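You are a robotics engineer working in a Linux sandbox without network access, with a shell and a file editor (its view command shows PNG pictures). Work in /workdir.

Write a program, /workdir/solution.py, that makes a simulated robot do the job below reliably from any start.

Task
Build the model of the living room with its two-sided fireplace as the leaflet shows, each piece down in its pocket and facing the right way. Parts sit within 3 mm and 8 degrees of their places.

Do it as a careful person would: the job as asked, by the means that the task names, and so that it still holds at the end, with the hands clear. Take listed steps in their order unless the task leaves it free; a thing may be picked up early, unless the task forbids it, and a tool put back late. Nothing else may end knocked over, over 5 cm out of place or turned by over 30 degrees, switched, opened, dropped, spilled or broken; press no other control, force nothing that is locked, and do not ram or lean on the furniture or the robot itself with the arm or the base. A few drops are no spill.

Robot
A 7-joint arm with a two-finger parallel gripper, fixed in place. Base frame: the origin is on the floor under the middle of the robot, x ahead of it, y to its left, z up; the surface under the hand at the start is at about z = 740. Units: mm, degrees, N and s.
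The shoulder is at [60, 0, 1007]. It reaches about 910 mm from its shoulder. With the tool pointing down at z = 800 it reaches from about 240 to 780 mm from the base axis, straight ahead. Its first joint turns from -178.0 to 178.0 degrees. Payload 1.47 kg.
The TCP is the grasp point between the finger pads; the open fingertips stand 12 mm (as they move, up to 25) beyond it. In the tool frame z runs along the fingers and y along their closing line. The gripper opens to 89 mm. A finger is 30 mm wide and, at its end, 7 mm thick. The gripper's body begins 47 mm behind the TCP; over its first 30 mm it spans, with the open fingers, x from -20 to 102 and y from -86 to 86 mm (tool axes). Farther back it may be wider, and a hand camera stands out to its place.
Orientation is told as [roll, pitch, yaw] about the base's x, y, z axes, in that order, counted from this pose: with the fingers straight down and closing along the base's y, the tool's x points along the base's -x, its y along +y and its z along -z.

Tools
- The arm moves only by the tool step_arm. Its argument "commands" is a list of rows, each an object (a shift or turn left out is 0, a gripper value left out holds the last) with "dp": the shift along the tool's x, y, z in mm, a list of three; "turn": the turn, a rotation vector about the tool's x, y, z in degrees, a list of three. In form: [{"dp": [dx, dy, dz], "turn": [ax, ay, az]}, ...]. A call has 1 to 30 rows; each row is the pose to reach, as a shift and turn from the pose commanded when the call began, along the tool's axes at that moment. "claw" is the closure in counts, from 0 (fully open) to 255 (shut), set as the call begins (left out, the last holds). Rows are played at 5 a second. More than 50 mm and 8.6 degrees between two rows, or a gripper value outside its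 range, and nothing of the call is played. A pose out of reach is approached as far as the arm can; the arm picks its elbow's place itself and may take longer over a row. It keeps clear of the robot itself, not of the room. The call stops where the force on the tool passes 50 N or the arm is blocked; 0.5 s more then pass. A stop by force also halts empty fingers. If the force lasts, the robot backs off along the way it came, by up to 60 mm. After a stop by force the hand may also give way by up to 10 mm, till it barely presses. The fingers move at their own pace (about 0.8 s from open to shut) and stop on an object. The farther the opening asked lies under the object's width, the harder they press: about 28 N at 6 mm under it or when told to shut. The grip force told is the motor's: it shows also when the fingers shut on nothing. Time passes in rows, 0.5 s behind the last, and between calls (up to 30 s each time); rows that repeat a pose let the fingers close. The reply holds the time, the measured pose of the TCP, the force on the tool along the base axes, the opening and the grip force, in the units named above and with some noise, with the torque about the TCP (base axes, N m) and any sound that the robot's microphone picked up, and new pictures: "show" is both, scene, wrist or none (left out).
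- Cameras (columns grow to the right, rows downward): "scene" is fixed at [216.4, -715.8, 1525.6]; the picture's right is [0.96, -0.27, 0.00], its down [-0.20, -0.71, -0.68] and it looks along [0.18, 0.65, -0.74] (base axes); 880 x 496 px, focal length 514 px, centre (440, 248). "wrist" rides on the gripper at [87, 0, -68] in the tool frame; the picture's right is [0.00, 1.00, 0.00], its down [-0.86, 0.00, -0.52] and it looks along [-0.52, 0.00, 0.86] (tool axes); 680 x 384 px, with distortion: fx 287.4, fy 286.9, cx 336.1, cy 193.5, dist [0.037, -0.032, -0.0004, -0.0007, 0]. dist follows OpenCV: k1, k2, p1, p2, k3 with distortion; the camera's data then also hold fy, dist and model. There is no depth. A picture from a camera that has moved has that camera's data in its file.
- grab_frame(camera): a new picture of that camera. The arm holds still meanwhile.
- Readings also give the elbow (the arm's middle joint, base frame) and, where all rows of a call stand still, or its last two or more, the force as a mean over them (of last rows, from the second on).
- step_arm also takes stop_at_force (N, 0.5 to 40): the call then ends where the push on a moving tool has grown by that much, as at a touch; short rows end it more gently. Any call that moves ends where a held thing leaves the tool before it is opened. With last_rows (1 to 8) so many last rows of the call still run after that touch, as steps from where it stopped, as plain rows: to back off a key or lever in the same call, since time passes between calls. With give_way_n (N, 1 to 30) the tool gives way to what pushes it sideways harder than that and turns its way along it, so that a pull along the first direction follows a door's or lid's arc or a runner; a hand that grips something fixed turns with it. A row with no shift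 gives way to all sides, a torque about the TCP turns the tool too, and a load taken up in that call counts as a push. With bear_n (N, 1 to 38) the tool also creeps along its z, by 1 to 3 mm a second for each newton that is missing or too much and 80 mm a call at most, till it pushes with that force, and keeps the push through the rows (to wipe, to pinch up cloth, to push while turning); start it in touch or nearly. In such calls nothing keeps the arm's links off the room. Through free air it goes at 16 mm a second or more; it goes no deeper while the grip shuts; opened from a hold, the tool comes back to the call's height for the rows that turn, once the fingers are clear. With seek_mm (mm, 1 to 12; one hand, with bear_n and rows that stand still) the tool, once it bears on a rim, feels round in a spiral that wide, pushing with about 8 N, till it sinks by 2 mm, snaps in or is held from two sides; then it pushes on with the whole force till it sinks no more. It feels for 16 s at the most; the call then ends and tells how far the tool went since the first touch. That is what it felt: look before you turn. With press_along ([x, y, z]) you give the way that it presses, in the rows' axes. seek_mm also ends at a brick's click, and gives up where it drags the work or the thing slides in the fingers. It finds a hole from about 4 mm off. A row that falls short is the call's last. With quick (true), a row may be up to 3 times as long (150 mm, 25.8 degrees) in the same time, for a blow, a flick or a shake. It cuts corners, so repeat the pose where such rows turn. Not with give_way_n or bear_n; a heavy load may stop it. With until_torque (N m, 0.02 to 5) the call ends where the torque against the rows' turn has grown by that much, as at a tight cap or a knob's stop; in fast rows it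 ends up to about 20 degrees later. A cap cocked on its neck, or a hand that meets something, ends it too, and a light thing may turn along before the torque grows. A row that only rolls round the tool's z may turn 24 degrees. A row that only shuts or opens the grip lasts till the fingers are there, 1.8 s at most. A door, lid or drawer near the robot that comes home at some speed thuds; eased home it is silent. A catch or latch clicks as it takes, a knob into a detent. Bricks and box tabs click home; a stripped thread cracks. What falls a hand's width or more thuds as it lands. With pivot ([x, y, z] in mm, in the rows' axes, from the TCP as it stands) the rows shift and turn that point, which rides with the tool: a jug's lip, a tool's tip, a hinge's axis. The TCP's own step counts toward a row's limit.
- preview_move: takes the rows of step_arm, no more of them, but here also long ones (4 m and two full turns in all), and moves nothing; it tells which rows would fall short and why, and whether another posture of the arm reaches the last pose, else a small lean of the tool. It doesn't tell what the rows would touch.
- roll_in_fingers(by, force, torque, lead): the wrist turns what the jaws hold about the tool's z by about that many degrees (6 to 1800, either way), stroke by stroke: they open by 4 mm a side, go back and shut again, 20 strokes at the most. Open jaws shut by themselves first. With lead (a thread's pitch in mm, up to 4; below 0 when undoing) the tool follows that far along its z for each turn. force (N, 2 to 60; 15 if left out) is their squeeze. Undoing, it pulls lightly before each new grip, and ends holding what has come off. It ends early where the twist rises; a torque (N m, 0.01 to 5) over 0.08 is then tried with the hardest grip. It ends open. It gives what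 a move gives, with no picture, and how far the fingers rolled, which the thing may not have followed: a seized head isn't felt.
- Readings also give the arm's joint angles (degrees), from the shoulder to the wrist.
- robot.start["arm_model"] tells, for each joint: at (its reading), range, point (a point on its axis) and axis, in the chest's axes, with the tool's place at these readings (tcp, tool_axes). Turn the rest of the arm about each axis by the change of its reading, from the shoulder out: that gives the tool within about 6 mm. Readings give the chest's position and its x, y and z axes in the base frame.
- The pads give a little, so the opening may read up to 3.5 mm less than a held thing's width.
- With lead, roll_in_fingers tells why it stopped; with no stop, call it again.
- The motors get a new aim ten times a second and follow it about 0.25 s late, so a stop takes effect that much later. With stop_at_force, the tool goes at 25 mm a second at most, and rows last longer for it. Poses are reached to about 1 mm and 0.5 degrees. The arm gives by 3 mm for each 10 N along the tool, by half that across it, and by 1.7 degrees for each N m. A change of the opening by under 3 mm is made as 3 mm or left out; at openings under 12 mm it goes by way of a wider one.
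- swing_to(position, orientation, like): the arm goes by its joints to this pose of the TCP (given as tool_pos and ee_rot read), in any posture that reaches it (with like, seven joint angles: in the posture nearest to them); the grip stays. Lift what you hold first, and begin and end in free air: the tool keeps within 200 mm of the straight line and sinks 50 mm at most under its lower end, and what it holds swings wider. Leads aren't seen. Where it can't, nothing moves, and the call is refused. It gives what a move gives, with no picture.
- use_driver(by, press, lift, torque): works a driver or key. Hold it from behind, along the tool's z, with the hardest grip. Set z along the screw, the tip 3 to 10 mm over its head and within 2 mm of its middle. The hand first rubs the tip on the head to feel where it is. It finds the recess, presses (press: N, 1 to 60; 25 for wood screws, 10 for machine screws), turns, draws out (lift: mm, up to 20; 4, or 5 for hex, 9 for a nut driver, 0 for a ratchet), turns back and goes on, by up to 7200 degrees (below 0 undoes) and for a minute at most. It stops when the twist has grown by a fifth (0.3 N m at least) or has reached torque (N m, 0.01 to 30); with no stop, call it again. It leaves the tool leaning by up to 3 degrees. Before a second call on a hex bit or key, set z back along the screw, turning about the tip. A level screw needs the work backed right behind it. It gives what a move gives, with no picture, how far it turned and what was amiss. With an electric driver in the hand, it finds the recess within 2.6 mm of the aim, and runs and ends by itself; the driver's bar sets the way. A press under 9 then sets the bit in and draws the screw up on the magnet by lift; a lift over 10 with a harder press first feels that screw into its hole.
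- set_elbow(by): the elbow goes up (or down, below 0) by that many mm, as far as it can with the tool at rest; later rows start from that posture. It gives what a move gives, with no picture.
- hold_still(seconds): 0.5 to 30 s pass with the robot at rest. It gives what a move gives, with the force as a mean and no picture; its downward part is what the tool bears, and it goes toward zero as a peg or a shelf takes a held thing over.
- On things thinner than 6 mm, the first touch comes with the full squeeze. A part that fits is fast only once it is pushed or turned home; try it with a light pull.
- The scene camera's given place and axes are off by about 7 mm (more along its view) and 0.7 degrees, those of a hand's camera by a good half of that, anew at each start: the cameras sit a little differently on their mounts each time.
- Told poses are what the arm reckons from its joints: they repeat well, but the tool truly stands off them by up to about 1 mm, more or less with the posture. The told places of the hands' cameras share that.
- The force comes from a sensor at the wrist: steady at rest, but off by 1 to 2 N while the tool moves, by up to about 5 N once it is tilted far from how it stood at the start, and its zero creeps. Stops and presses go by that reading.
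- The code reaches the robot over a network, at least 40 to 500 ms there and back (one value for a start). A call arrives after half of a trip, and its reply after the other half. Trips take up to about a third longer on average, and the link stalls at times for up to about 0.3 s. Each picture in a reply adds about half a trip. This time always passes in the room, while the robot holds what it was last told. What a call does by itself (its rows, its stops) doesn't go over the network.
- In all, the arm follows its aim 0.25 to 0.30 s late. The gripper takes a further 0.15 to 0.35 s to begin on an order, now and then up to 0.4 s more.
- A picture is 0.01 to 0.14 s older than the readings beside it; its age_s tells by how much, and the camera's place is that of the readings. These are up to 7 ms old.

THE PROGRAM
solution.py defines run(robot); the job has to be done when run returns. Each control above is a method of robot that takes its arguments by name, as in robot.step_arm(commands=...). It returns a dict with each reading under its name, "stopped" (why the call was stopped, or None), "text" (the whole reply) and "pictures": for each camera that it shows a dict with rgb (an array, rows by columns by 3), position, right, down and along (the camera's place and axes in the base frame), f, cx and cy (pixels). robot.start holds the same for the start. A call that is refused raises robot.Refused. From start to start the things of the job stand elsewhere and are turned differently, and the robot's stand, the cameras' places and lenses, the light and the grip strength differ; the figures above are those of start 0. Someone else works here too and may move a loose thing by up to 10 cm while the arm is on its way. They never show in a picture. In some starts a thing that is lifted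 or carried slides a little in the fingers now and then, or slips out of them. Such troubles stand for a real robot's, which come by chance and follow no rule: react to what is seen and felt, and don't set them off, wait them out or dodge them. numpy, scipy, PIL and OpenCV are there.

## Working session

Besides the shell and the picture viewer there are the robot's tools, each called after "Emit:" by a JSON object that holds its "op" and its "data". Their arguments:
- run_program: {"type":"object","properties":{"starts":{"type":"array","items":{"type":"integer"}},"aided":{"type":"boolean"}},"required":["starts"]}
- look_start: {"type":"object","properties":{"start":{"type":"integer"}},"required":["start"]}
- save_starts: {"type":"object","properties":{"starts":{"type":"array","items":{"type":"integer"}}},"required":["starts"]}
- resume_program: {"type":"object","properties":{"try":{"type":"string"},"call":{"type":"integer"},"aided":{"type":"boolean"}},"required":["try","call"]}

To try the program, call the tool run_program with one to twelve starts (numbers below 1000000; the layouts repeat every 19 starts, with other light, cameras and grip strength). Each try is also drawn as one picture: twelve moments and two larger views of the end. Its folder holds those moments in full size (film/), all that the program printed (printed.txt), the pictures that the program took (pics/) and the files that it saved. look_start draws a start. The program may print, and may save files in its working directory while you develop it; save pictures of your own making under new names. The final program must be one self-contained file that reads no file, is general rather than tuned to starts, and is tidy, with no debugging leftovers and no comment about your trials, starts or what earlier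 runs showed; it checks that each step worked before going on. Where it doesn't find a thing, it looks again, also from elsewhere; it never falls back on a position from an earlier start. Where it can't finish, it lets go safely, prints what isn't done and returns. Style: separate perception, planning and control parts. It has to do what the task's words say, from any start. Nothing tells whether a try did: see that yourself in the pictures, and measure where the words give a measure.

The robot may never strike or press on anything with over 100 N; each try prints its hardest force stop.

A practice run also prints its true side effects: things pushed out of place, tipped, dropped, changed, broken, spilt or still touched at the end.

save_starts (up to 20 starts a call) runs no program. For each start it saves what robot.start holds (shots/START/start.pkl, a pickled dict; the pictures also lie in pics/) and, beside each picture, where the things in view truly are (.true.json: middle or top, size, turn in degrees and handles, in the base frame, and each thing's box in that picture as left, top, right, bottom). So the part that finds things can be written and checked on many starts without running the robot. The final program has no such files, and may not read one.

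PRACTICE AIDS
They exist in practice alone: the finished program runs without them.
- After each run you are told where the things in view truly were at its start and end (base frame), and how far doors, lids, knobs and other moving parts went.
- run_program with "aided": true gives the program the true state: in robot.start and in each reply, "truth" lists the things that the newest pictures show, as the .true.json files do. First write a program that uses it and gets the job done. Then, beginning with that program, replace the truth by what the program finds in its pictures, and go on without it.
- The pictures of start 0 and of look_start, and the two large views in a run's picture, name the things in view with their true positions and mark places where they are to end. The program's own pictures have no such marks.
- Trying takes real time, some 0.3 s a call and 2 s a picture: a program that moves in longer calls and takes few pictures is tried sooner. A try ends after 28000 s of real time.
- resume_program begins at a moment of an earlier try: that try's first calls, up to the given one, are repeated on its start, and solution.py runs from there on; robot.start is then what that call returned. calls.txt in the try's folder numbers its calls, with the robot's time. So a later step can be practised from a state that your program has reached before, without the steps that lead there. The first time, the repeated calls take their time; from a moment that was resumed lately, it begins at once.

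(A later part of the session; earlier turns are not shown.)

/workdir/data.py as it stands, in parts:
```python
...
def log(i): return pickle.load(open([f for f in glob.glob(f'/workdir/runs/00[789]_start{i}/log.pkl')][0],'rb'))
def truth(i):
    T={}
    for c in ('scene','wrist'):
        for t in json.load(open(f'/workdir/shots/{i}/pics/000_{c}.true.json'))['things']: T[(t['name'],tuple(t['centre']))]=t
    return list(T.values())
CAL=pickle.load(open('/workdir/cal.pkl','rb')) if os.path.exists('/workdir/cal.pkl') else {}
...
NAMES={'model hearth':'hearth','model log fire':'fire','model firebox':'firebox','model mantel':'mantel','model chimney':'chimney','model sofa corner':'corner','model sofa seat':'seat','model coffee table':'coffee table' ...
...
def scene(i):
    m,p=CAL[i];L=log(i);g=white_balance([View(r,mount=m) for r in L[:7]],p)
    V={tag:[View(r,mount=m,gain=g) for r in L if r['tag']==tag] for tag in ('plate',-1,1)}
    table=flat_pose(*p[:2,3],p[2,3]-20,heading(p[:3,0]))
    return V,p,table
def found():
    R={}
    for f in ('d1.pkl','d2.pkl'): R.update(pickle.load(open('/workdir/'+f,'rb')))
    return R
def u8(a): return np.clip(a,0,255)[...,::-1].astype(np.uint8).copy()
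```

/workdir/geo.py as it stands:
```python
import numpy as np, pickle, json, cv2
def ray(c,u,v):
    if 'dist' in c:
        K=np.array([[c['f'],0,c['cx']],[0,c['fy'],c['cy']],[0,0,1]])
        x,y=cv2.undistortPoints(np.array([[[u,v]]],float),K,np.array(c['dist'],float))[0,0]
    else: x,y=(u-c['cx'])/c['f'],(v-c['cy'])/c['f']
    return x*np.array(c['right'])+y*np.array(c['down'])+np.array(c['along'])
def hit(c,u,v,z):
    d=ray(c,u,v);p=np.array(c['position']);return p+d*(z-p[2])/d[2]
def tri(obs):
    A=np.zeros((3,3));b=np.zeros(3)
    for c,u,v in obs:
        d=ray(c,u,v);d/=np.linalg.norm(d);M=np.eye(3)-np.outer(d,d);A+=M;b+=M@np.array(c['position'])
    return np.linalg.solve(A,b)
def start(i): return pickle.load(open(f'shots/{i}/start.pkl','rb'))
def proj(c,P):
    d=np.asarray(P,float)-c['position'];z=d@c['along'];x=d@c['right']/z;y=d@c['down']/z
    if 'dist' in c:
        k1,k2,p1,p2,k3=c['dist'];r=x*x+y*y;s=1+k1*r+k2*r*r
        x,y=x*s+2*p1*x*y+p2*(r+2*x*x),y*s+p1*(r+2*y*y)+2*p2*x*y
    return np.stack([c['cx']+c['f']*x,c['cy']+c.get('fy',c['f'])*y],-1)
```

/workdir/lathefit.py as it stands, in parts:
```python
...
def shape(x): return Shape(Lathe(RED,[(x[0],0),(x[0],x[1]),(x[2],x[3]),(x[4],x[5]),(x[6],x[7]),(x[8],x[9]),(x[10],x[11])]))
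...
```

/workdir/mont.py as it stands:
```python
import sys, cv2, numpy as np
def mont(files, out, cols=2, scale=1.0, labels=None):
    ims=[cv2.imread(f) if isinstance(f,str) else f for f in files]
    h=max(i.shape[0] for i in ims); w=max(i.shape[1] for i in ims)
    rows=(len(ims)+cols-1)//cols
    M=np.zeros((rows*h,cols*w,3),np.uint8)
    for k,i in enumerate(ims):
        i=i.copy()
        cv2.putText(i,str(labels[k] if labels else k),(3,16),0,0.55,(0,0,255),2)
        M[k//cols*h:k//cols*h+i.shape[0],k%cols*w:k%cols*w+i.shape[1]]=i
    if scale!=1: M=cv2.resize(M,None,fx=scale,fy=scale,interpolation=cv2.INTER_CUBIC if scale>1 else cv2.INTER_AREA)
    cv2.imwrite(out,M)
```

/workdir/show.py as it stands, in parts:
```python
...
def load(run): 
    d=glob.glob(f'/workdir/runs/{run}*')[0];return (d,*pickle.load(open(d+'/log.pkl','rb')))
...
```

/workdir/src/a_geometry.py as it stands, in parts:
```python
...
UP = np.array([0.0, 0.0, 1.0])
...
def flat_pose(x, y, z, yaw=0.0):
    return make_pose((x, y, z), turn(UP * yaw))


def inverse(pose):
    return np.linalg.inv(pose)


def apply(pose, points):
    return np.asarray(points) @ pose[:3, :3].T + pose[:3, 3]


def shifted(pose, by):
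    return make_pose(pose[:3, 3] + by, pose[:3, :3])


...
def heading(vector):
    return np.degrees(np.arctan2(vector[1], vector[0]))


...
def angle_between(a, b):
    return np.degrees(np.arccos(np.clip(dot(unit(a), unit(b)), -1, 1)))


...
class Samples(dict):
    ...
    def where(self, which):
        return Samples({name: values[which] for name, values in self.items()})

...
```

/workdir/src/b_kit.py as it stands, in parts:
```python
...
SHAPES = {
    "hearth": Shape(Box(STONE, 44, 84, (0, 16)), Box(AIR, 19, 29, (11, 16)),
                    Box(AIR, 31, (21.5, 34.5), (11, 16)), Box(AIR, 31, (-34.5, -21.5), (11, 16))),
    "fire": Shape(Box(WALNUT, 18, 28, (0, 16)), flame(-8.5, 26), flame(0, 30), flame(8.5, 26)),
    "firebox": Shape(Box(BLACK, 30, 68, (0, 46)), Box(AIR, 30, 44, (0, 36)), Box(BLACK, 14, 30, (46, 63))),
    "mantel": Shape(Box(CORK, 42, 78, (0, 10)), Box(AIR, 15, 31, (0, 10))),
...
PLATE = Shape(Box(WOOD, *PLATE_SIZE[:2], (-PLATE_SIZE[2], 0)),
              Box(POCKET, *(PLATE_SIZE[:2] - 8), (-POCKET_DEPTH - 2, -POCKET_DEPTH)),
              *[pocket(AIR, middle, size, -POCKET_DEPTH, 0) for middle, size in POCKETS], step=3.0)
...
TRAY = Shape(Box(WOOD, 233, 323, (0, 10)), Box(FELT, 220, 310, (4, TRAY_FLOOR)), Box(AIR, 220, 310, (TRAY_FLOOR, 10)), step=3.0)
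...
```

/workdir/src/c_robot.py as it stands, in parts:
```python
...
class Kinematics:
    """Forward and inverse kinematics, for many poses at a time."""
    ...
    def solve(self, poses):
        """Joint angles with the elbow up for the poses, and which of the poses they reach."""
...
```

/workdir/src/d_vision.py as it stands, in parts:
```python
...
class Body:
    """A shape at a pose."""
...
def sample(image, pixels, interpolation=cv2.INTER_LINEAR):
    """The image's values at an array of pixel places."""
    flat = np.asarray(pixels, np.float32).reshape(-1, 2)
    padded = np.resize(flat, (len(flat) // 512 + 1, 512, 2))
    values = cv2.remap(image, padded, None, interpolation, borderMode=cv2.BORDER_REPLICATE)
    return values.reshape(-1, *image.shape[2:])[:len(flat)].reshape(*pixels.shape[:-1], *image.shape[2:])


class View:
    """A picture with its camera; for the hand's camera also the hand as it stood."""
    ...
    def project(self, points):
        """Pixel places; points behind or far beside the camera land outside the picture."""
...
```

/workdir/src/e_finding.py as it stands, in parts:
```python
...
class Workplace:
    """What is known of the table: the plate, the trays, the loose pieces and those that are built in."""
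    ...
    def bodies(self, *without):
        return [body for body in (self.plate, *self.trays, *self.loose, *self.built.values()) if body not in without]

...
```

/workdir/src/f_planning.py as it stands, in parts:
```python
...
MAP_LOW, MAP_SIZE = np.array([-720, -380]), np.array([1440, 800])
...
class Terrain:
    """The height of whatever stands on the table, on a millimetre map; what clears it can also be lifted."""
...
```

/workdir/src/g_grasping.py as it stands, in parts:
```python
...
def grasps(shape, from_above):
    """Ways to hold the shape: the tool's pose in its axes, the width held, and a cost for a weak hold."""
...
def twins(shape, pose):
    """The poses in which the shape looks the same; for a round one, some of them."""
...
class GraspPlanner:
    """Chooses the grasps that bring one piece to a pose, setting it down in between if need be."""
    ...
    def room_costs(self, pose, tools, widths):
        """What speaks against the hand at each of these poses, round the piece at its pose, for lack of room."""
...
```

```bash
cd /workdir && ls runs | tail -30; cat lib.py; cat build.py; (python3 plan_test.py 2 3 6 7 8 9 10 > o1 2>&1 &) ; python3 plan_test.py 11 12 13 14 15 16 18 > o2 2>&1; cat o1 o2
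```

```text
006_start0
007_start3
007_start4
008_start0
008_start1
008_start10
008_start11
008_start12
008_start13
008_start2
008_start5
008_start6
008_start7
008_start8
008_start9
009_start14
009_start15
009_start16
009_start17
009_start18
010_start0
011_start0
012_start0
013_start0
014_start2
014_start4
014_start5
014_start6
014_start7
014_start8
import glob,sys,types
_m=sys.modules[__name__]
for _f in sorted(glob.glob('/workdir/src/*.py')): exec(compile(open(_f).read(),_f,'exec'),globals())
import pickle,json,time
from mont import mont
np.set_printoptions(precision=2,suppress=True,linewidth=170)
def note(*a,**k): pass
import glob,sys
s=''.join(open(f).read() for f in sorted(glob.glob('/workdir/src/*.py')))
if len(sys.argv)==1: s=''.join(l for l in s.splitlines(True) if '# DEBUG' not in l)
for f in sys.argv[1:]: s+='\n\n'+open(f).read()
open('/workdir/solution.py','w').write(s.rstrip()+'\n')
2 47 media unit:inf/inf w26 lean0 tip[0. 0. 2.]
11 18 hearth:9.3/9.3 w44 lean0 tip[ 0. 24. 10.]; mantel:9.0/9.0 w42 lean0 tip[ 0. 24.  4.]; media unit:8.7/8.7 w26 lean15 tip[-25.   0.  15.]
Traceback (most recent call last):
  File "/workdir/plan_test.py", line 18, in <module>
    total,_,b,tr=min(opts)
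                 ~~~^^^^^^
ValueError: min() iterable argument is empty
```

```bash
cd /workdir && cat mont.py; cat > topmap.py <<'E'
from data import *
import sys
R=found();ims=[]
for i in map(int,sys.argv[1:]):
    m,p=CAL[i];table=flat_pose(*p[:2,3],p[2,3]-20,heading(p[:3,0]))
    W=Workplace(table,Body(PLATE,p,'plate'),[Body(TRAY,q,'tray') for q in R[i][1]],[Body(SHAPES[k],q,k) for k,q in R[i][0]])
    T=Terrain(table,W.bodies());h=(T.heights-740).clip(0,80)
    im=cv2.applyColorMap((h*3).astype(np.uint8).T[::-1].copy(),cv2.COLORMAP_JET)
    o=apply(inverse(table),np.zeros(3))
    for b in W.loose:
        c=apply(inverse(table),b.middle)[:2]-MAP_LOW
        cv2.putText(im,b.kind[:5],(int(c[0])-20,int(800-c[1])),0,.45,(255,255,255),1)
    im=im[200:640,220:1220].copy();cv2.putText(im,f'{i} base at {o[:2].round()}',(5,15),0,.5,(255,255,255),1)
    ims.append(im)
cv2.imwrite('v/top.png',np.vstack(ims))
E
python3 topmap.py 1 2 7; cat o1
```

```text
import sys, cv2, numpy as np
def mont(files, out, cols=2, scale=1.0, labels=None):
    ims=[cv2.imread(f) if isinstance(f,str) else f for f in files]
    h=max(i.shape[0] for i in ims); w=max(i.shape[1] for i in ims)
    rows=(len(ims)+cols-1)//cols
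    M=np.zeros((rows*h,cols*w,3),np.uint8)
    for k,i in enumerate(ims):
        i=i.copy()
        cv2.putText(i,str(labels[k] if labels else k),(3,16),0,0.55,(0,0,255),2)
        M[k//cols*h:k//cols*h+i.shape[0],k%cols*w:k%cols*w+i.shape[1]]=i
    if scale!=1: M=cv2.resize(M,None,fx=scale,fy=scale,interpolation=cv2.INTER_CUBIC if scale>1 else cv2.INTER_AREA)
    cv2.imwrite(out,M)
2 47 media unit:inf/inf w26 lean0 tip[0. 0. 2.]
```

View /workdir/v/top.png

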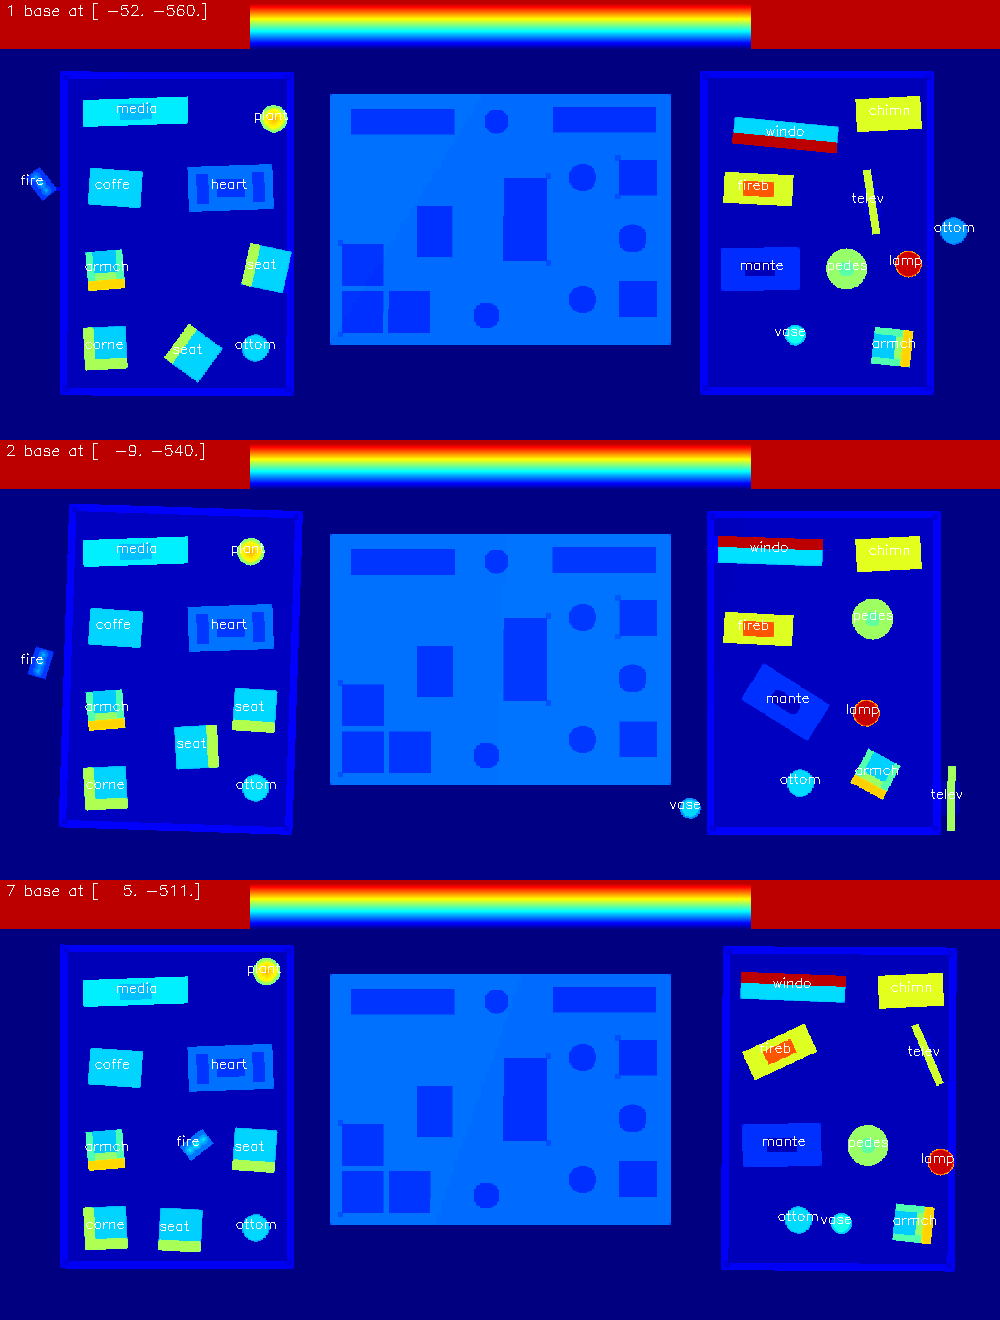

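```bash
cd /workdir && cat > t.py <<'E'
from data import *
import geo,sys
R=found()
for i in (1,2,7):
    st=geo.start(i);kin=Kinematics(st);v=View(st);cam=inverse(v.tool)@v.told
    if i==1: print(st['arm_model'])
    m,p=CAL[i];table=flat_pose(*p[:2,3],p[2,3]-20,heading(p[:3,0]))
    W=Workplace(table,Body(PLATE,p,'plate'),[Body(TRAY,q,'tray') for q in R[i][1]],[Body(SHAPES[k],q,k) for k,q in R[i][0]])
    b=[b for b in W.loose if b.kind=='media unit'][0]
    print(i,b.middle,kin.shoulder,np.linalg.norm((b.middle-kin.shoulder)[:2]))
    T=Terrain(table,W.bodies(b));G=GraspPlanner(kin,cam,T,b.shape)
    o=grasps(b.shape,True)
    kin.limits[3,0]=-5
    poses=twins(b.shape,b.pose)
    tools=(poses[:,None]@o.pose).reshape(-1,4,4);w=np.tile(o.width,len(poses));c=np.tile(o.cost,len(poses))
    rc=G.room_costs(b.pose,tools,w)
    j,ok=kin.solve(tools);j2,ok2=kin.solve([shifted(t,90*UP) for t in tools])
    ln=angle_between(tools[:,:3,2],-UP).round()
    for l in np.unique(ln):
        s=np.flatnonzero((ln==l)&np.isfinite(rc))
        if len(s):
            k=s[np.argmax(np.where(ok&ok2,j2[:,3],-99)[s])];print(l,len(s),ok[s].sum(),ok2[s].sum(),j[k].round(),j2[k].round(),c[k].round(1),rc[k].round(1))
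E
python3 t.py; cat o1
```

```text
{'at': [44.42, -12.06, -2.84, 109.62, -0.63, 82.43, -138.27], 'range': [[-175.0, 175.0], [-116.0, 118.0], [-175.0, 175.0], [-3.0, 181.0], [-175.0, 175.0], [-95.0, 178.0], [-175.0, 175.0]], 'point': [[60.0, 0.0, 0.0], [60.0, 0.0, 0.0], [16.3, -42.8, 286.5], [54.7, -8.8, 297.5], [316.3, 223.3, 329.2], [316.3, 223.3, 329.2], [373.1, 273.8, 232.1]], 'axis': [[0.0, 0.0, 1.0], [-0.6999, 0.7143, 0.0], [-0.1492, -0.1462, 0.9779], [-0.6644, 0.7473, 0.0104], [0.7399, 0.6597, -0.1318], [-0.6655, 0.7464, -0.0006], [0.0003, -0.0005, -1.0]], 'slides': [False, False, False, False, False, False, False], 'tcp': [373.1, 273.8, 82.3], 'tool_axes': [[-1.0, 0.0002, -0.0003], [0.0002, 1.0, -0.0005], [0.0003, -0.0005, -1.0]]}
1 [253.95 692.69 757.56] [  59.8   -0.2 1007.2] 719.5785397934112
15.0 4 0 0 [ 81.  89.   0.   1. -12.  98. -57.] [ 81.  58.   0.  45. -12.  85. -54.] 11.8 3.1
30.0 108 0 0 [ 84.  91.   0.  -1. -23. 106. -55.] [ 84.  59.   0.  45. -21.  93. -50.] 6.6 3.1
45.0 214 0 0 [ 87.  67.   0.  47. -32.  91. -45.] [ 87.  61.   0.  45. -29. 102. -47.] 8.8 3.1
2 [193.68 713.42 757.83] [  60.     0.  1007.1] 725.8341607956502
15.0 4 0 0 [ 86.  89.   0.   0. -11.  99. -53.] [ 85.  58.   0.  45. -11.  86. -51.] 11.8 3.1
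30.0 108 0 0 [ 89.  91.   0.  -2. -22. 106. -52.] [ 89.  59.   0.  45. -20.  94. -47.] 6.6 3.1
45.0 214 0 0 [ 91.  67.   0.  46. -28.  96. -42.] [ 91.  61.   0.  45. -27. 103. -44.] 8.8 3.1
7 [100.98 713.66 757.72] [  60.    -0.2 1007.1] 715.0376150559669
15.0 8 0 0 [ 93.  89.   0.   1. -11.  99. -51.] [ 93.  58.   0.  45. -11.  86. -49.] 7.8 3.1
30.0 108 0 0 [ 96.  91.   0.  -2. -21. 107. -50.] [ 96.  59.   0.  45. -19.  95. -45.] 6.6 3.1
45.0 214 0 0 [ 98.  67.   0.  46. -27.  97. -40.] [ 98.  61.   0.  45. -26. 105. -42.] 8.8 3.1
2 47 media unit:inf/inf w26 lean0 tip[0. 0. 2.]
3 46 television:12.9/8.1 w64 lean46 tip[-0. -4. 30.]; television:1.8/1.8 w7 lean0 tip[ 0.  0. 14.]; vase:24.9/5.9 w29 lean7 tip[-1. -0. 14.]; vase:13.9/13.9 w20 lean53 tip[ 6.  0. 15.]
```

```bash
cd /workdir && cat > t.py <<'E'
from data import *
ims=[]
for i in range(19):
    V,p,table=scene(i)
    import geo
    st=geo.start(i);v=View(st,'scene')
    xs=np.arange(-650,650,2.0);ys=np.arange(420,-260,-2.0)
    P=apply(table,np.stack([*np.meshgrid(xs,ys),np.zeros((len(ys),len(xs)))],-1))
    im=u8(sample(v.image,v.project(P)))
    for y in (170,200,250): cv2.line(im,(0,int((420-y)/2)),(20,int((420-y)/2)),(0,0,255),1);cv2.line(im,(630,int((420-y)/2)),(650,int((420-y)/2)),(0,0,255),1)
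    ims.append(im[:250])
mont(ims[:18],'v/top.png',cols=3)
names={}
for i in range(19):
    m,p=CAL[i]
    for t in truth(i):
        if t['name'] not in NAMES: print(i,t['name'],apply(inverse(p),t['centre']).round(),t.get('size'))
E
python3 t.py
```

```text
(no output)
```

View /workdir/v/top.png

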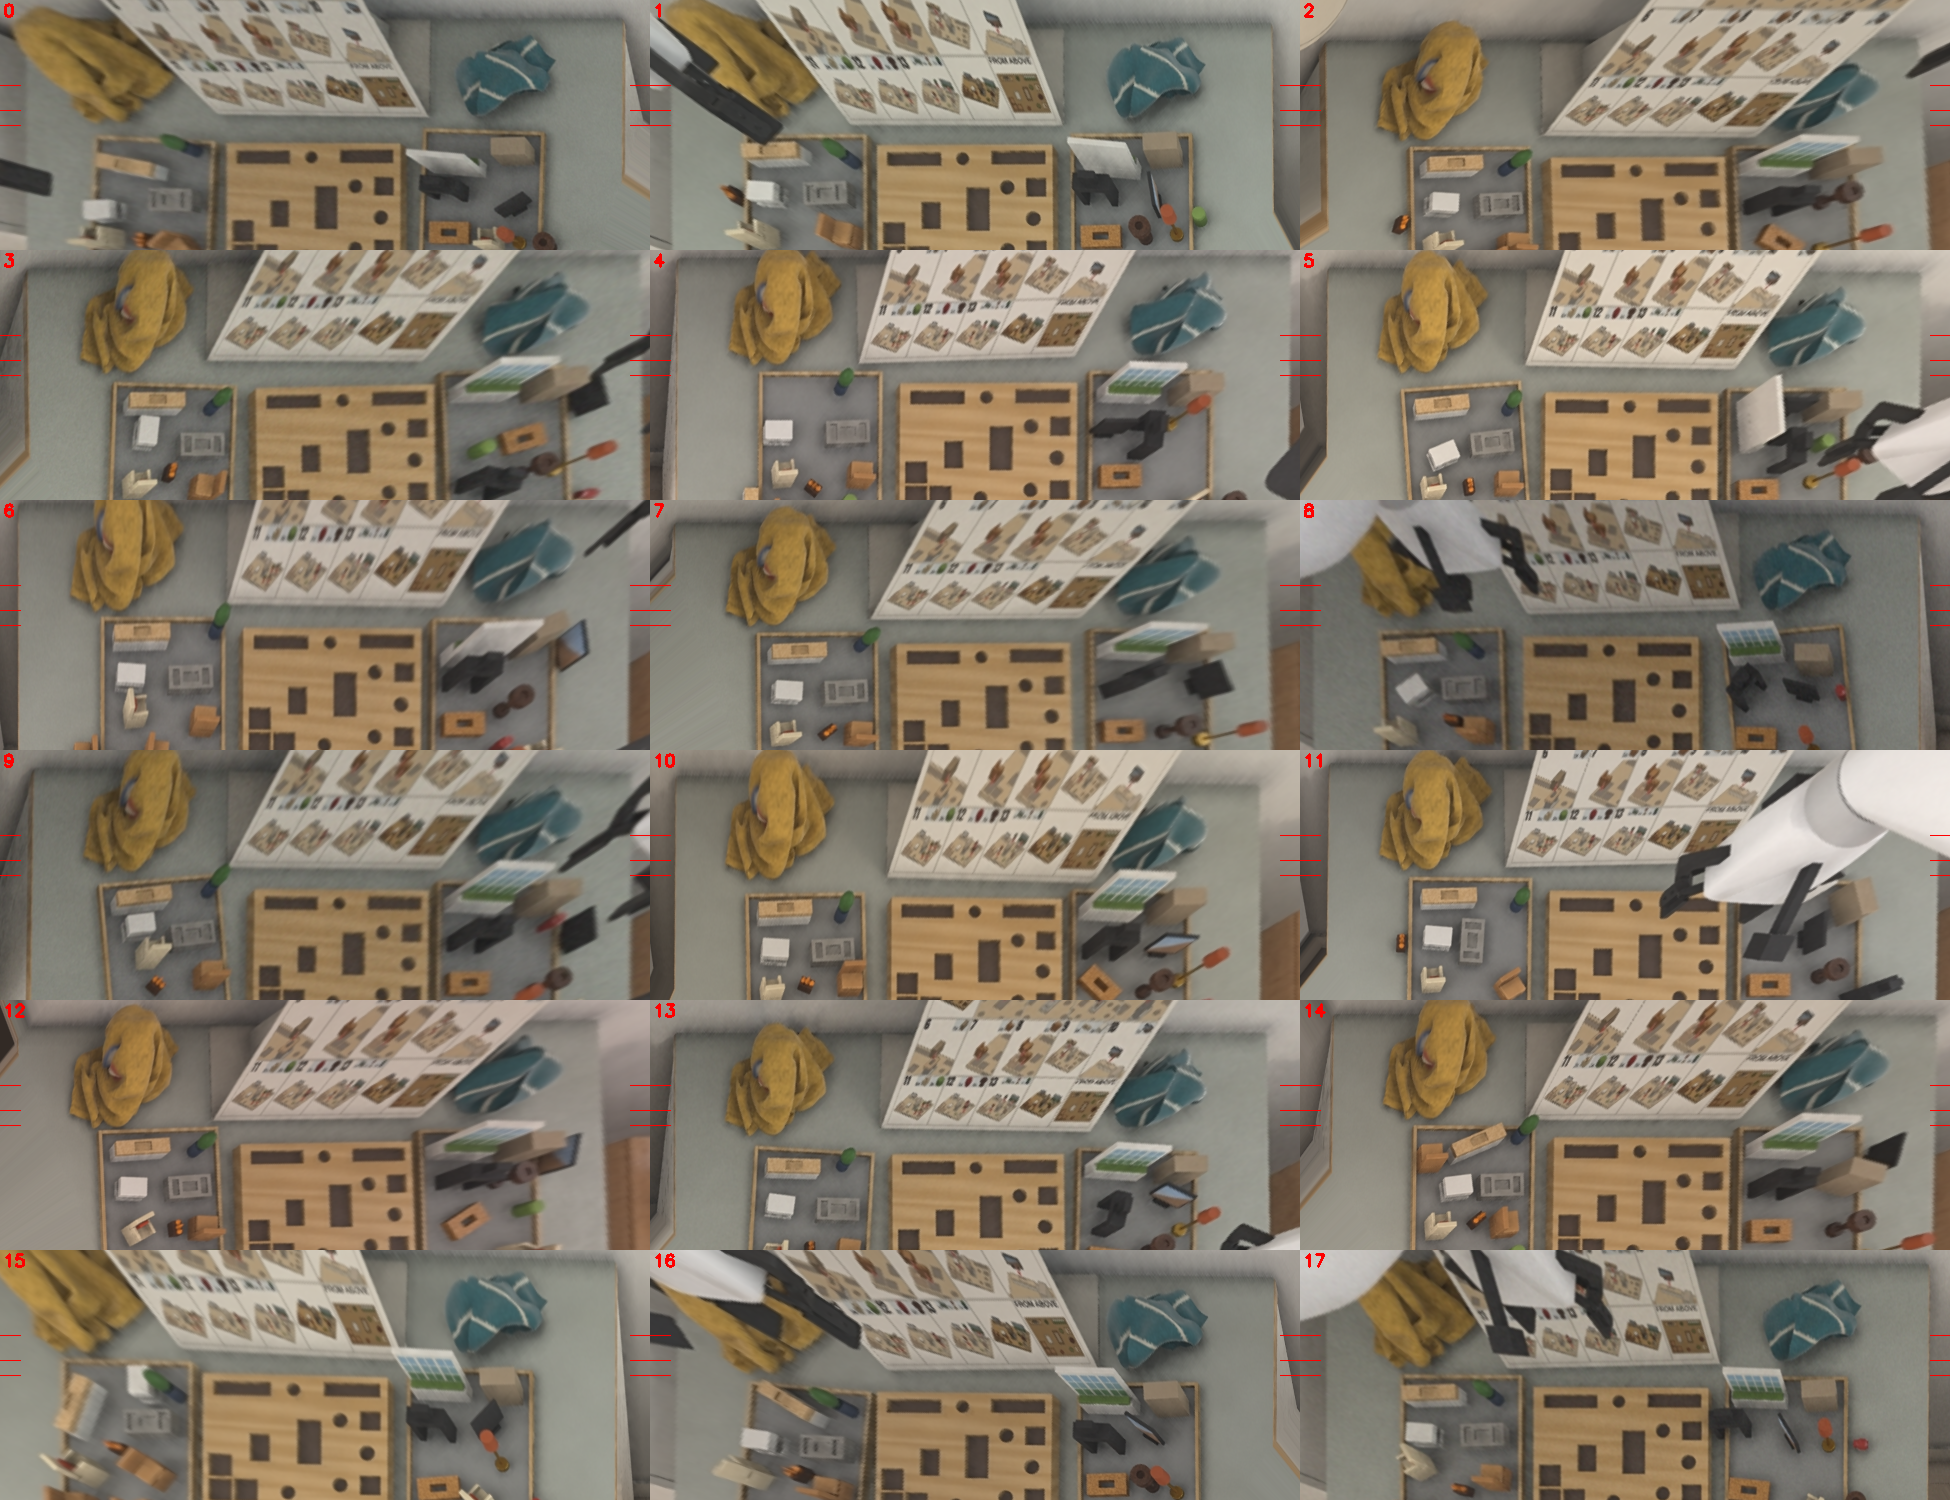

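```bash
cd /workdir && cat > t.py <<'E'
from data import *
ims=[]
for i in (1,2,7,14):
  V,p,table=scene(i)
  for side in (-1,1):
    xs=side*370+np.arange(-150,150,1.5);ys=np.arange(330,140,-1.5);zs=np.arange(0,170,4.)
    G=np.stack([*np.meshgrid(xs,ys),np.zeros((len(ys),len(xs)))],-1)
    # silhouette carving with cloth colour
    H=np.zeros(G.shape[:2])
    vs=V[side]+V['plate']
    for z in zs:
        P=apply(table,G+UP*z);yes=np.zeros(H.shape);no=np.zeros(H.shape)
        for v in vs:
            px=v.project(P);sh=sample(v.open_mask,px,cv2.INTER_NEAREST)>0;c=sample(v.image,px);r,g,b=c.transpose(2,0,1)
            cloth=((r-b)/(r+20)>0.45)&(g/r>0.6) if side<0 else ((b-r)/(b+20)>0.15)
            if side>0: cloth=ndimage.binary_closing(cloth,np.ones((7,7)))
            yes+=sh&cloth;no+=sh&~cloth
        H[(yes>=3)&(no<=0.15*yes)]=z
    print(i,side,[(int(y),int(H[np.abs(ys-y)<5].max())) for y in range(160,290,10)])
    ims.append(cv2.applyColorMap((H*1.5).astype(np.uint8),cv2.COLORMAP_JET))
mont(ims,'v/top.png',cols=4,scale=1.5)
E
python3 t.py; cat o1
```

```text
1 -1 [(160, 116), (170, 124), (180, 132), (190, 132), (200, 132), (210, 128), (220, 128), (230, 128), (240, 124), (250, 120), (260, 116), (270, 108), (280, 100)]
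1 1 [(160, 0), (170, 96), (180, 108), (190, 104), (200, 96), (210, 88), (220, 88), (230, 84), (240, 76), (250, 72), (260, 68), (270, 60), (280, 52)]
2 -1 [(160, 124), (170, 136), (180, 136), (190, 136), (200, 136), (210, 132), (220, 132), (230, 128), (240, 124), (250, 120), (260, 116), (270, 112), (280, 108)]
2 1 [(160, 0), (170, 0), (180, 88), (190, 104), (200, 100), (210, 96), (220, 92), (230, 84), (240, 84), (250, 80), (260, 68), (270, 64), (280, 56)]
7 -1 [(160, 116), (170, 124), (180, 132), (190, 136), (200, 136), (210, 132), (220, 132), (230, 132), (240, 124), (250, 116), (260, 112), (270, 104), (280, 100)]
7 1 [(160, 0), (170, 0), (180, 96), (190, 108), (200, 104), (210, 96), (220, 92), (230, 84), (240, 84), (250, 84), (260, 72), (270, 64), (280, 56)]
14 -1 [(160, 108), (170, 140), (180, 140), (190, 132), (200, 132), (210, 132), (220, 132), (230, 128), (240, 120), (250, 116), (260, 108), (270, 100), (280, 92)]
14 1 [(160, 0), (170, 0), (180, 92), (190, 100), (200, 92), (210, 88), (220, 84), (230, 84), (240, 84), (250, 80), (260, 64), (270, 60), (280, 52)]
2 47 media unit:inf/inf w26 lean0 tip[0. 0. 2.]
3 46 television:12.9/8.1 w64 lean46 tip[-0. -4. 30.]; television:1.8/1.8 w7 lean0 tip[ 0.  0. 14.]; vase:24.9/5.9 w29 lean7 tip[-1. -0. 14.]; vase:13.9/13.9 w20 lean53 tip[ 6.  0. 15.]
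6 36 media unit:inf/inf w26 lean0 tip[0. 0. 2.]
```

```bash
cd /workdir && cat > t.py <<'E'
from data import *
ims=[]
for i in (1,2):
  V,p,table=scene(i)
  for side in (-1,1):
    xs=side*370+np.arange(-150,150,1.2);ys=np.arange(330,120,-1.2);zs=np.arange(0,150,3.)
    G=np.stack([*np.meshgrid(xs,ys),np.zeros((len(ys),len(xs)))],-1)
    vs=V[side]+V['plate'];S=[];C=[]
    for z in zs:
        P=apply(table,G+UP*z);N=[];M=[];col=[]
        for v in vs:
            px=v.project(P);sh=cv2.erode(sample(v.open_mask,px,cv2.INTER_NEAREST),np.ones((13,13)))>0;c=sample(v.image,px);g=np.log(c.mean(-1)+10)
            m=cv2.GaussianBlur(g,(0,0),5);g=g-m;g/=np.sqrt(cv2.GaussianBlur(g*g,(0,0),5)+3e-4)
            N.append(g*sh);M.append(sh);col.append(c*sh[...,None])
        N=np.array(N);n=np.sum(M,0)
        s=((N.sum(0)**2-(N**2).sum(0))/np.maximum(n*(n-1),6));S.append(cv2.GaussianBlur(s,(0,0),4));C.append(np.sum(col,0)/np.maximum(n,1)[...,None])
    S=np.array(S);k=S.argmax(0);H=np.where(S.max(0)>.3,zs[k],0)
    print(i,side,[(int(y),int(np.percentile(H[np.abs(ys-y)<5],97))) for y in range(160,290,10)])
    ims.append(cv2.applyColorMap((H*1.7).astype(np.uint8),cv2.COLORMAP_JET));ims.append(u8(np.take_along_axis(np.array(C),k[None,...,None],0)[0]))
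mont(ims,'v/top.png',cols=4,scale=1.5)
E
python3 t.py
```

```text
1 -1 [(160, 117), (170, 78), (180, 108), (190, 108), (200, 93), (210, 78), (220, 84), (230, 87), (240, 87), (250, 93), (260, 99), (270, 96), (280, 93)]
1 1 [(160, 39), (170, 36), (180, 24), (190, 48), (200, 48), (210, 48), (220, 93), (230, 90), (240, 69), (250, 66), (260, 63), (270, 60), (280, 51)]
2 -1 [(160, 135), (170, 15), (180, 18), (190, 72), (200, 63), (210, 75), (220, 117), (230, 87), (240, 93), (250, 93), (260, 102), (270, 96), (280, 51)]
2 1 [(160, 9), (170, 24), (180, 30), (190, 48), (200, 51), (210, 69), (220, 135), (230, 129), (240, 120), (250, 102), (260, 81), (270, 66), (280, 51)]
```

View /workdir/v/top.png

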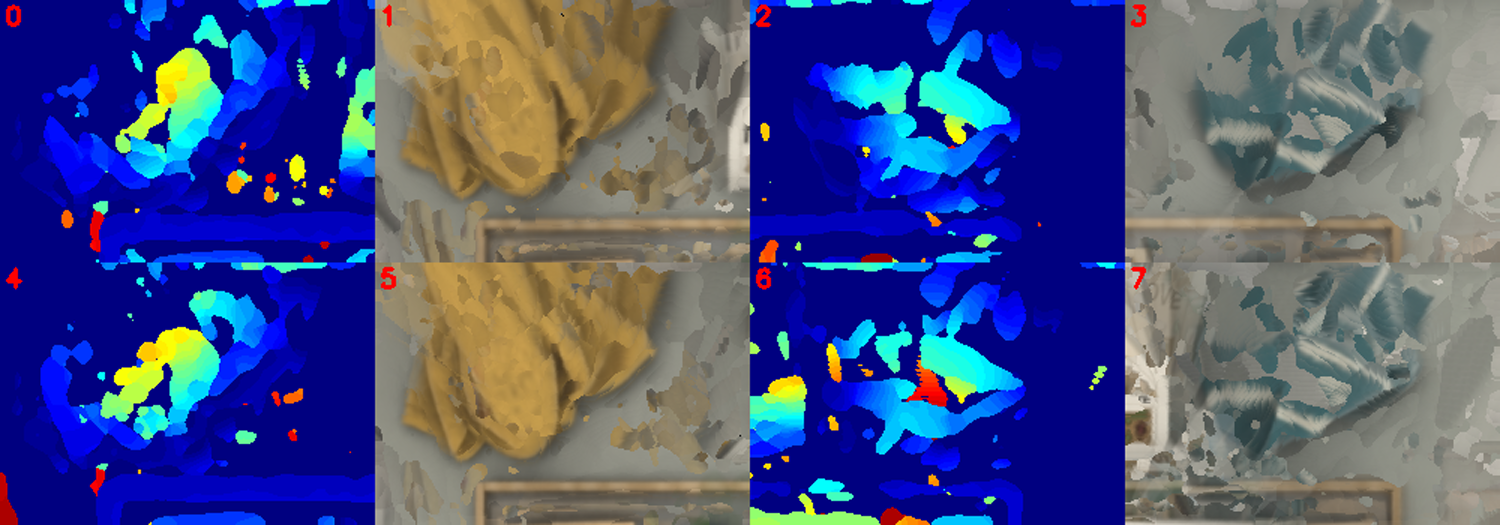

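```bash
cd /workdir && pkill -f plan_test; cat > t.py <<'E'
from show import *
for r in ('014_start6','014_start8'):
    d,LOG,CALLS,st=load(r)
    for k,(n,kw,s) in list(enumerate(CALLS))[-4:]:
        print(r,k+1,n,len(kw.get('commands',[])),{a:b for a,b in kw.items() if a!='commands'},s['time_s'],s['tool_pos'],s['ee_rot'],s['gripper_width'],s['stopped'])
    print(CALLS[-1][2]['text'][:900]); print(CALLS[-1][2].keys())
E
python3 t.py; ls runs/014_start8 runs/014_start8/film; cat runs/014_start8/printed.txt
```

```text
014_start6 49 step_arm 6 {'show': 'none', 'stop_at_force': 3} 171.6 [-35.9, 573.1, 779.3] [-0.2, 0.0, -17.0] 28.4 None
014_start6 50 step_arm 4 {'show': 'none', 'claw': 255} 173.7 [-35.7, 573.2, 778.9] [0.0, -0.5, -17.0] 18.0 None
014_start6 51 step_arm 8 {'show': 'wrist', 'stop_at_force': 8} 175.9 [-35.6, 573.0, 790.7] [0.0, -0.5, -17.0] 18.0 None
014_start6 52 step_arm 23 {'show': 'wrist'} 179.3 [259.9, 443.8, 834.2] [-0.2, 0.3, -98.8] 0.0 stopped in row 14: the held thing left the tool; the commanded pose is now the measured one
time_s: 179.3
tool_pos: [259.9, 443.8, 834.2]
ee_rot: [-0.2, 0.3, -98.8]
force: [0.4, -0.6, -0.1]
ft_torque: [0.08, 0.06, 0.0]
gripper_width: 0.0
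grip_force: 20.9
joint angles: [28.4, 17.3, 38.4, 123.2, -15.0, 43.9, -4.8]
elbow: [156.0, 89.0, 1274.1]
joints allow a turn about the tool's z of: [190.0, -200.0]
chest position: [0.0, 0.1, 1006.9]
chest axes: [[1.0, 0.0001, -0.0001], [-0.0001, 1.0, 0.0], [0.0001, 0.0, 1.0]]
stopped in row 14: the held thing left the tool; the commanded pose is now the measured one
dict_keys(['stopped', 'text', 'time_s', 'tool_pos', 'ee_rot', 'force', 'ft_torque', 'gripper_width', 'grip_force', 'joint angles', 'elbow', "joints allow a turn about the tool's z of", 'chest position', 'chest axes', 'stopped in row 14', 'pictures'])
014_start8 138 step_arm 5 {'show': 'none', 'stop_at_force': 3} 381.1 [335.6, 203.8, 778.1] [0.4, 0.1, -96.7] 52.1 None
014_start8 139 step_arm 4 {'show': 'none', 'claw': 255} 382.9 [335.7, 203.6, 778.2] [0.4, 0.1, -96.7] 42.1 None
014_start8 140 step_arm 8 {'show': 'wrist', 'stop_at_force': 8} 385.2 [335.7, 203.3, 790.4] [0.4, 0.1, -96.7] 42.1 None
014_start8 141 step_arm 15 {'show': 'wrist'} 386.8 [341.0, 154.8, 844.1] [0.1, 0.5, -96.6] 11.9 stopped in row 5: the held thing left the tool; the commanded pose is now the measured one
time_s: 386.8
tool_pos: [341.0, 154.8, 844.1]
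ee_rot: [0.1, 0.5, -96.6]
force: [0.0, -0.3, 0.3]
ft_torque: [0.03, -0.01, 0.0]
gripper_width: 11.9
grip_force: 2.2
joint angles: [18.3, -17.5, 11.0, 157.1, 5.6, 39.9, -58.9]
elbow: [19.9, -3.0, 1301.9]
joints allow a turn about the tool's z of: [250.0, -170.0]
chest position: [-0.1, -0.1, 1007.0]
chest axes: [[1.0, 0.0, 0.0], [0.0, 1.0, 0.0], [0.0, 0.0, 1.0]]
stopped in row 5: the held thing left the tool; the commanded pose is now the measured one
dict_keys(['stopped', 'text', 'time_s', 'tool_pos', 'ee_rot', 'force', 'ft_torque', 'gripper_width', 'grip_force', 'joint angles', 'elbow', "joints allow a turn about the tool's z of", 'chest position', 'chest axes', 'stopped in row 5', 'pictures'])
runs/014_start8:
calls.txt
film
film.png
log.pkl
pics
printed.txt
solution.py

runs/014_start8/film:
00_0s.png
01_25s.png
02_46s.png
03_76s.png
04_95s.png
05_129s.png
06_157s.png
07_186s.png
08_223s.png
09_279s.png
10_330s.png
11_387s.png
141  recent call last): File "solution.py", line 1731, in run File "solution.py", line 1713, in run File "solution.py", line 1702, in build_in File "solution.py", line 1634, in insert File "solution.py", line 1566, in travel <run_path>.Setback: the way is not free stopped in row 5: the held thing left the tool; the commanded pose is now the measured one
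```

```bash
cd /workdir && cat > t.py <<'E'
from data import *
import geo
ims=[]
for i in (0,2,5,8,13,16):
    V,p,table=scene(i)
    st=geo.start(i);v=View(st,'scene')
    xs=np.arange(-750,750,2.0);ys=np.arange(100,-450,-2.0)
    P=apply(table,np.stack([*np.meshgrid(xs,ys),np.zeros((len(ys),len(xs)))],-1))
    im=u8(sample(v.image,v.project(P)))
    for y in (-200,-250,-300): cv2.line(im,(0,int((100-y)/2)),(30,int((100-y)/2)),(0,0,255),1);cv2.line(im,(360,int((100-y)/2)),(390,int((100-y)/2)),(0,0,255),1)
    for x in (-600,-500,500,600): cv2.line(im,((750+x)//2,0),((750+x)//2,20),(0,0,255),1)
    ims.append(im)
mont(ims,'v/top.png',cols=2)
E
python3 t.py; python3 show.py 014_start5 0 999 released insert | cut -c1-170
```

```text
37 insert first=3.63 left=-0.27 err=[ 0.36 -0.25  8.23  0.24 -0.29  0.16] force=[1.4, 0.8, 0.2] stopped=False
40 released kind=hearth moved=[-0.9  -0.37 -0.15 -0.11  0.01  0.12] credit=0.84
52 insert first=3.73 left=-0.07 err=[ 0.35  0.17  7.83  0.05  0.01 -0.22] force=[1.1, 0.6, 2.9] stopped=False
55 released kind=fire moved=[-0.84 -0.69 -0.19  0.05  0.25 -0.09] credit=0.55
70 insert first=3.45 left=1.05 err=[ 0.13  0.27  8.25  0.07 -0.1   0.3 ] force=[1.4, -0.4, 2.5] stopped=False
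73 released kind=firebox moved=[-0.7   0.7  -0.16 -0.54 -0.58  0.29] credit=0.71
86 insert first=0.73 left=0.73 err=[ 0.19 -0.31 18.93  0.15 -0.4   0.08] force=[-0.2, 0.2, 0.7] stopped=True
89 released kind=mantel moved=[ 0.27  0.21 -0.18  0.27  0.06  0.02] credit=0.86
98 insert first=0.66 left=0.66 err=[-0.03 -0.22  9.96 -0.21  0.01 -0.27] force=[0.6, 0.2, 0.7] stopped=True
101 released kind=chimney moved=[ 0.79  0.07  0.08  0.17 -0.09  0.42] credit=0.92
109 insert first=0.04 left=0.04 err=[-0.09 -0.09  7.74 -0.02  0.13  0.07] force=[1.0, 0.1, 0.6] stopped=True
112 released kind=corner moved=[-0.27 -0.47  0.14 -0.02 -0.25 -0.45] credit=0.69
122 insert first=0.38 left=0.38 err=[ 0.37 -0.39  8.68 -0.3   0.14 -0.19] force=[0.5, -0.3, 0.2] stopped=True
125 released kind=seat moved=[ 0.07 -0.11 -0.04 -0.06  0.16 -0.7 ] credit=0.65
135 insert first=-0.33 left=-0.33 err=[ 0.16 -0.37  7.87 -0.16 -0.2   0.04] force=[0.6, 0.1, -0.2] stopped=True
138 released kind=seat moved=[-1.04 -0.51 -0.02 -0.36  0.94 -1.9 ] credit=0.72
147 insert first=-0.29 left=-0.29 err=[-0.21  0.11  8.61  0.13 -0.03 -0.08] force=[0.7, 0.5, 0.4] stopped=True
150 released kind=media unit moved=[ 0.28  0.89 -0.15  0.33 -0.31 -0.  ] credit=0.93
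164 insert first=3.12 left=-0.58 err=[ 0.18  0.23  8.72 -0.12 -0.14 -0.09] force=[1.1, 0.7, 2.3] stopped=False
167 released kind=coffee table moved=[-0.75  0.17 -0.74  0.14  0.49 -0.34] credit=0.77
178 insert first=-0.30 left=-0.30 err=[-0.15  0.49  7.1  -0.18 -0.47  0.24] force=[0.1, 0.4, 0.4] stopped=True
181 released kind=television moved=[ 0.86 -1.54  0.71 -1.29 -1.    0.09] credit=0.70
197 insert first=3.26 left=-0.54 err=[ 0.43 -0.01  7.36 -0.28 -0.08 -0.14] force=[1.8, 1.0, 1.4] stopped=False
200 released kind=armchair moved=[-0.11  0.44  0.36  0.37 -0.12  0.24] credit=0.53
212 insert first=3.37 left=-0.93 err=[ 0.25  0.1   7.57 -0.38 -0.27 -0.33] force=[1.1, 0.4, 3.0] stopped=False
215 released kind=armchair moved=[-0.98 -0.25 -0.21  0.51  0.26  0.4 ] credit=0.79
229 insert first=3.50 left=-0.60 err=[ 0.05 -0.28  7.5   0.16 -0.13  0.  ] force=[2.0, 2.0, 1.8] stopped=False
232 released kind=ottoman moved=[-0.6  -0.56 -0.15 -0.06  0.3  -0.  ] credit=0.72
243 insert first=-0.02 left=-0.02 err=[-0.11  0.24  7.78  0.21  0.02  0.  ] force=[-0.4, 0.4, 0.5] stopped=True
246 released kind=ottoman moved=[ 0.1   0.27  0.1  -0.03 -0.67  0.01] credit=0.64
258 insert first=-0.51 left=-0.51 err=[-0.31 -0.29  8.49  0.34  0.06  0.  ] force=[-0.3, 0.5, 0.6] stopped=True
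261 released kind=pedestal moved=[ 0.86  0.54 -0.24  0.71 -0.48 -0.  ] credit=0.71
275 insert first=1.58 left=1.78 err=[-0.06 -0.22  7.78  0.06 -0.2   0.1 ] force=[0.6, 1.1, 2.7] stopped=False
278 released kind=vase moved=[-1.04 -0.63  0.55  0.67  0.31 -0.  ] credit=0.50
296 insert first=4.38 left=-0.22 err=[ 0.06  0.18  7.98 -0.14  0.    0.12] force=[1.8, 1.3, 2.5] stopped=False
299 released kind=window moved=[-1.85  0.6  -0.18  0.15  0.88  0.09] credit=0.73
310 insert first=0.24 left=0.24 err=[ 0.31 -0.45  8.24 -0.22  0.33 -0.  ] force=[-0.1, 0.0, 0.4] stopped=True
313 released kind=lamp moved=[-0.64 -0.48 -0.2   0.01 -0.06 -0.  ] credit=0.79
325 insert first=0.33 left=0.33 err=[ 0.02 -0.2   7.33 -0.2   0.48 -0.  ] force=[0.0, 0.0, 0.3] stopped=True
328 released kind=plant moved=[0.59 0.94 0.41 0.54 0.09 0.  ] credit=0.66
```

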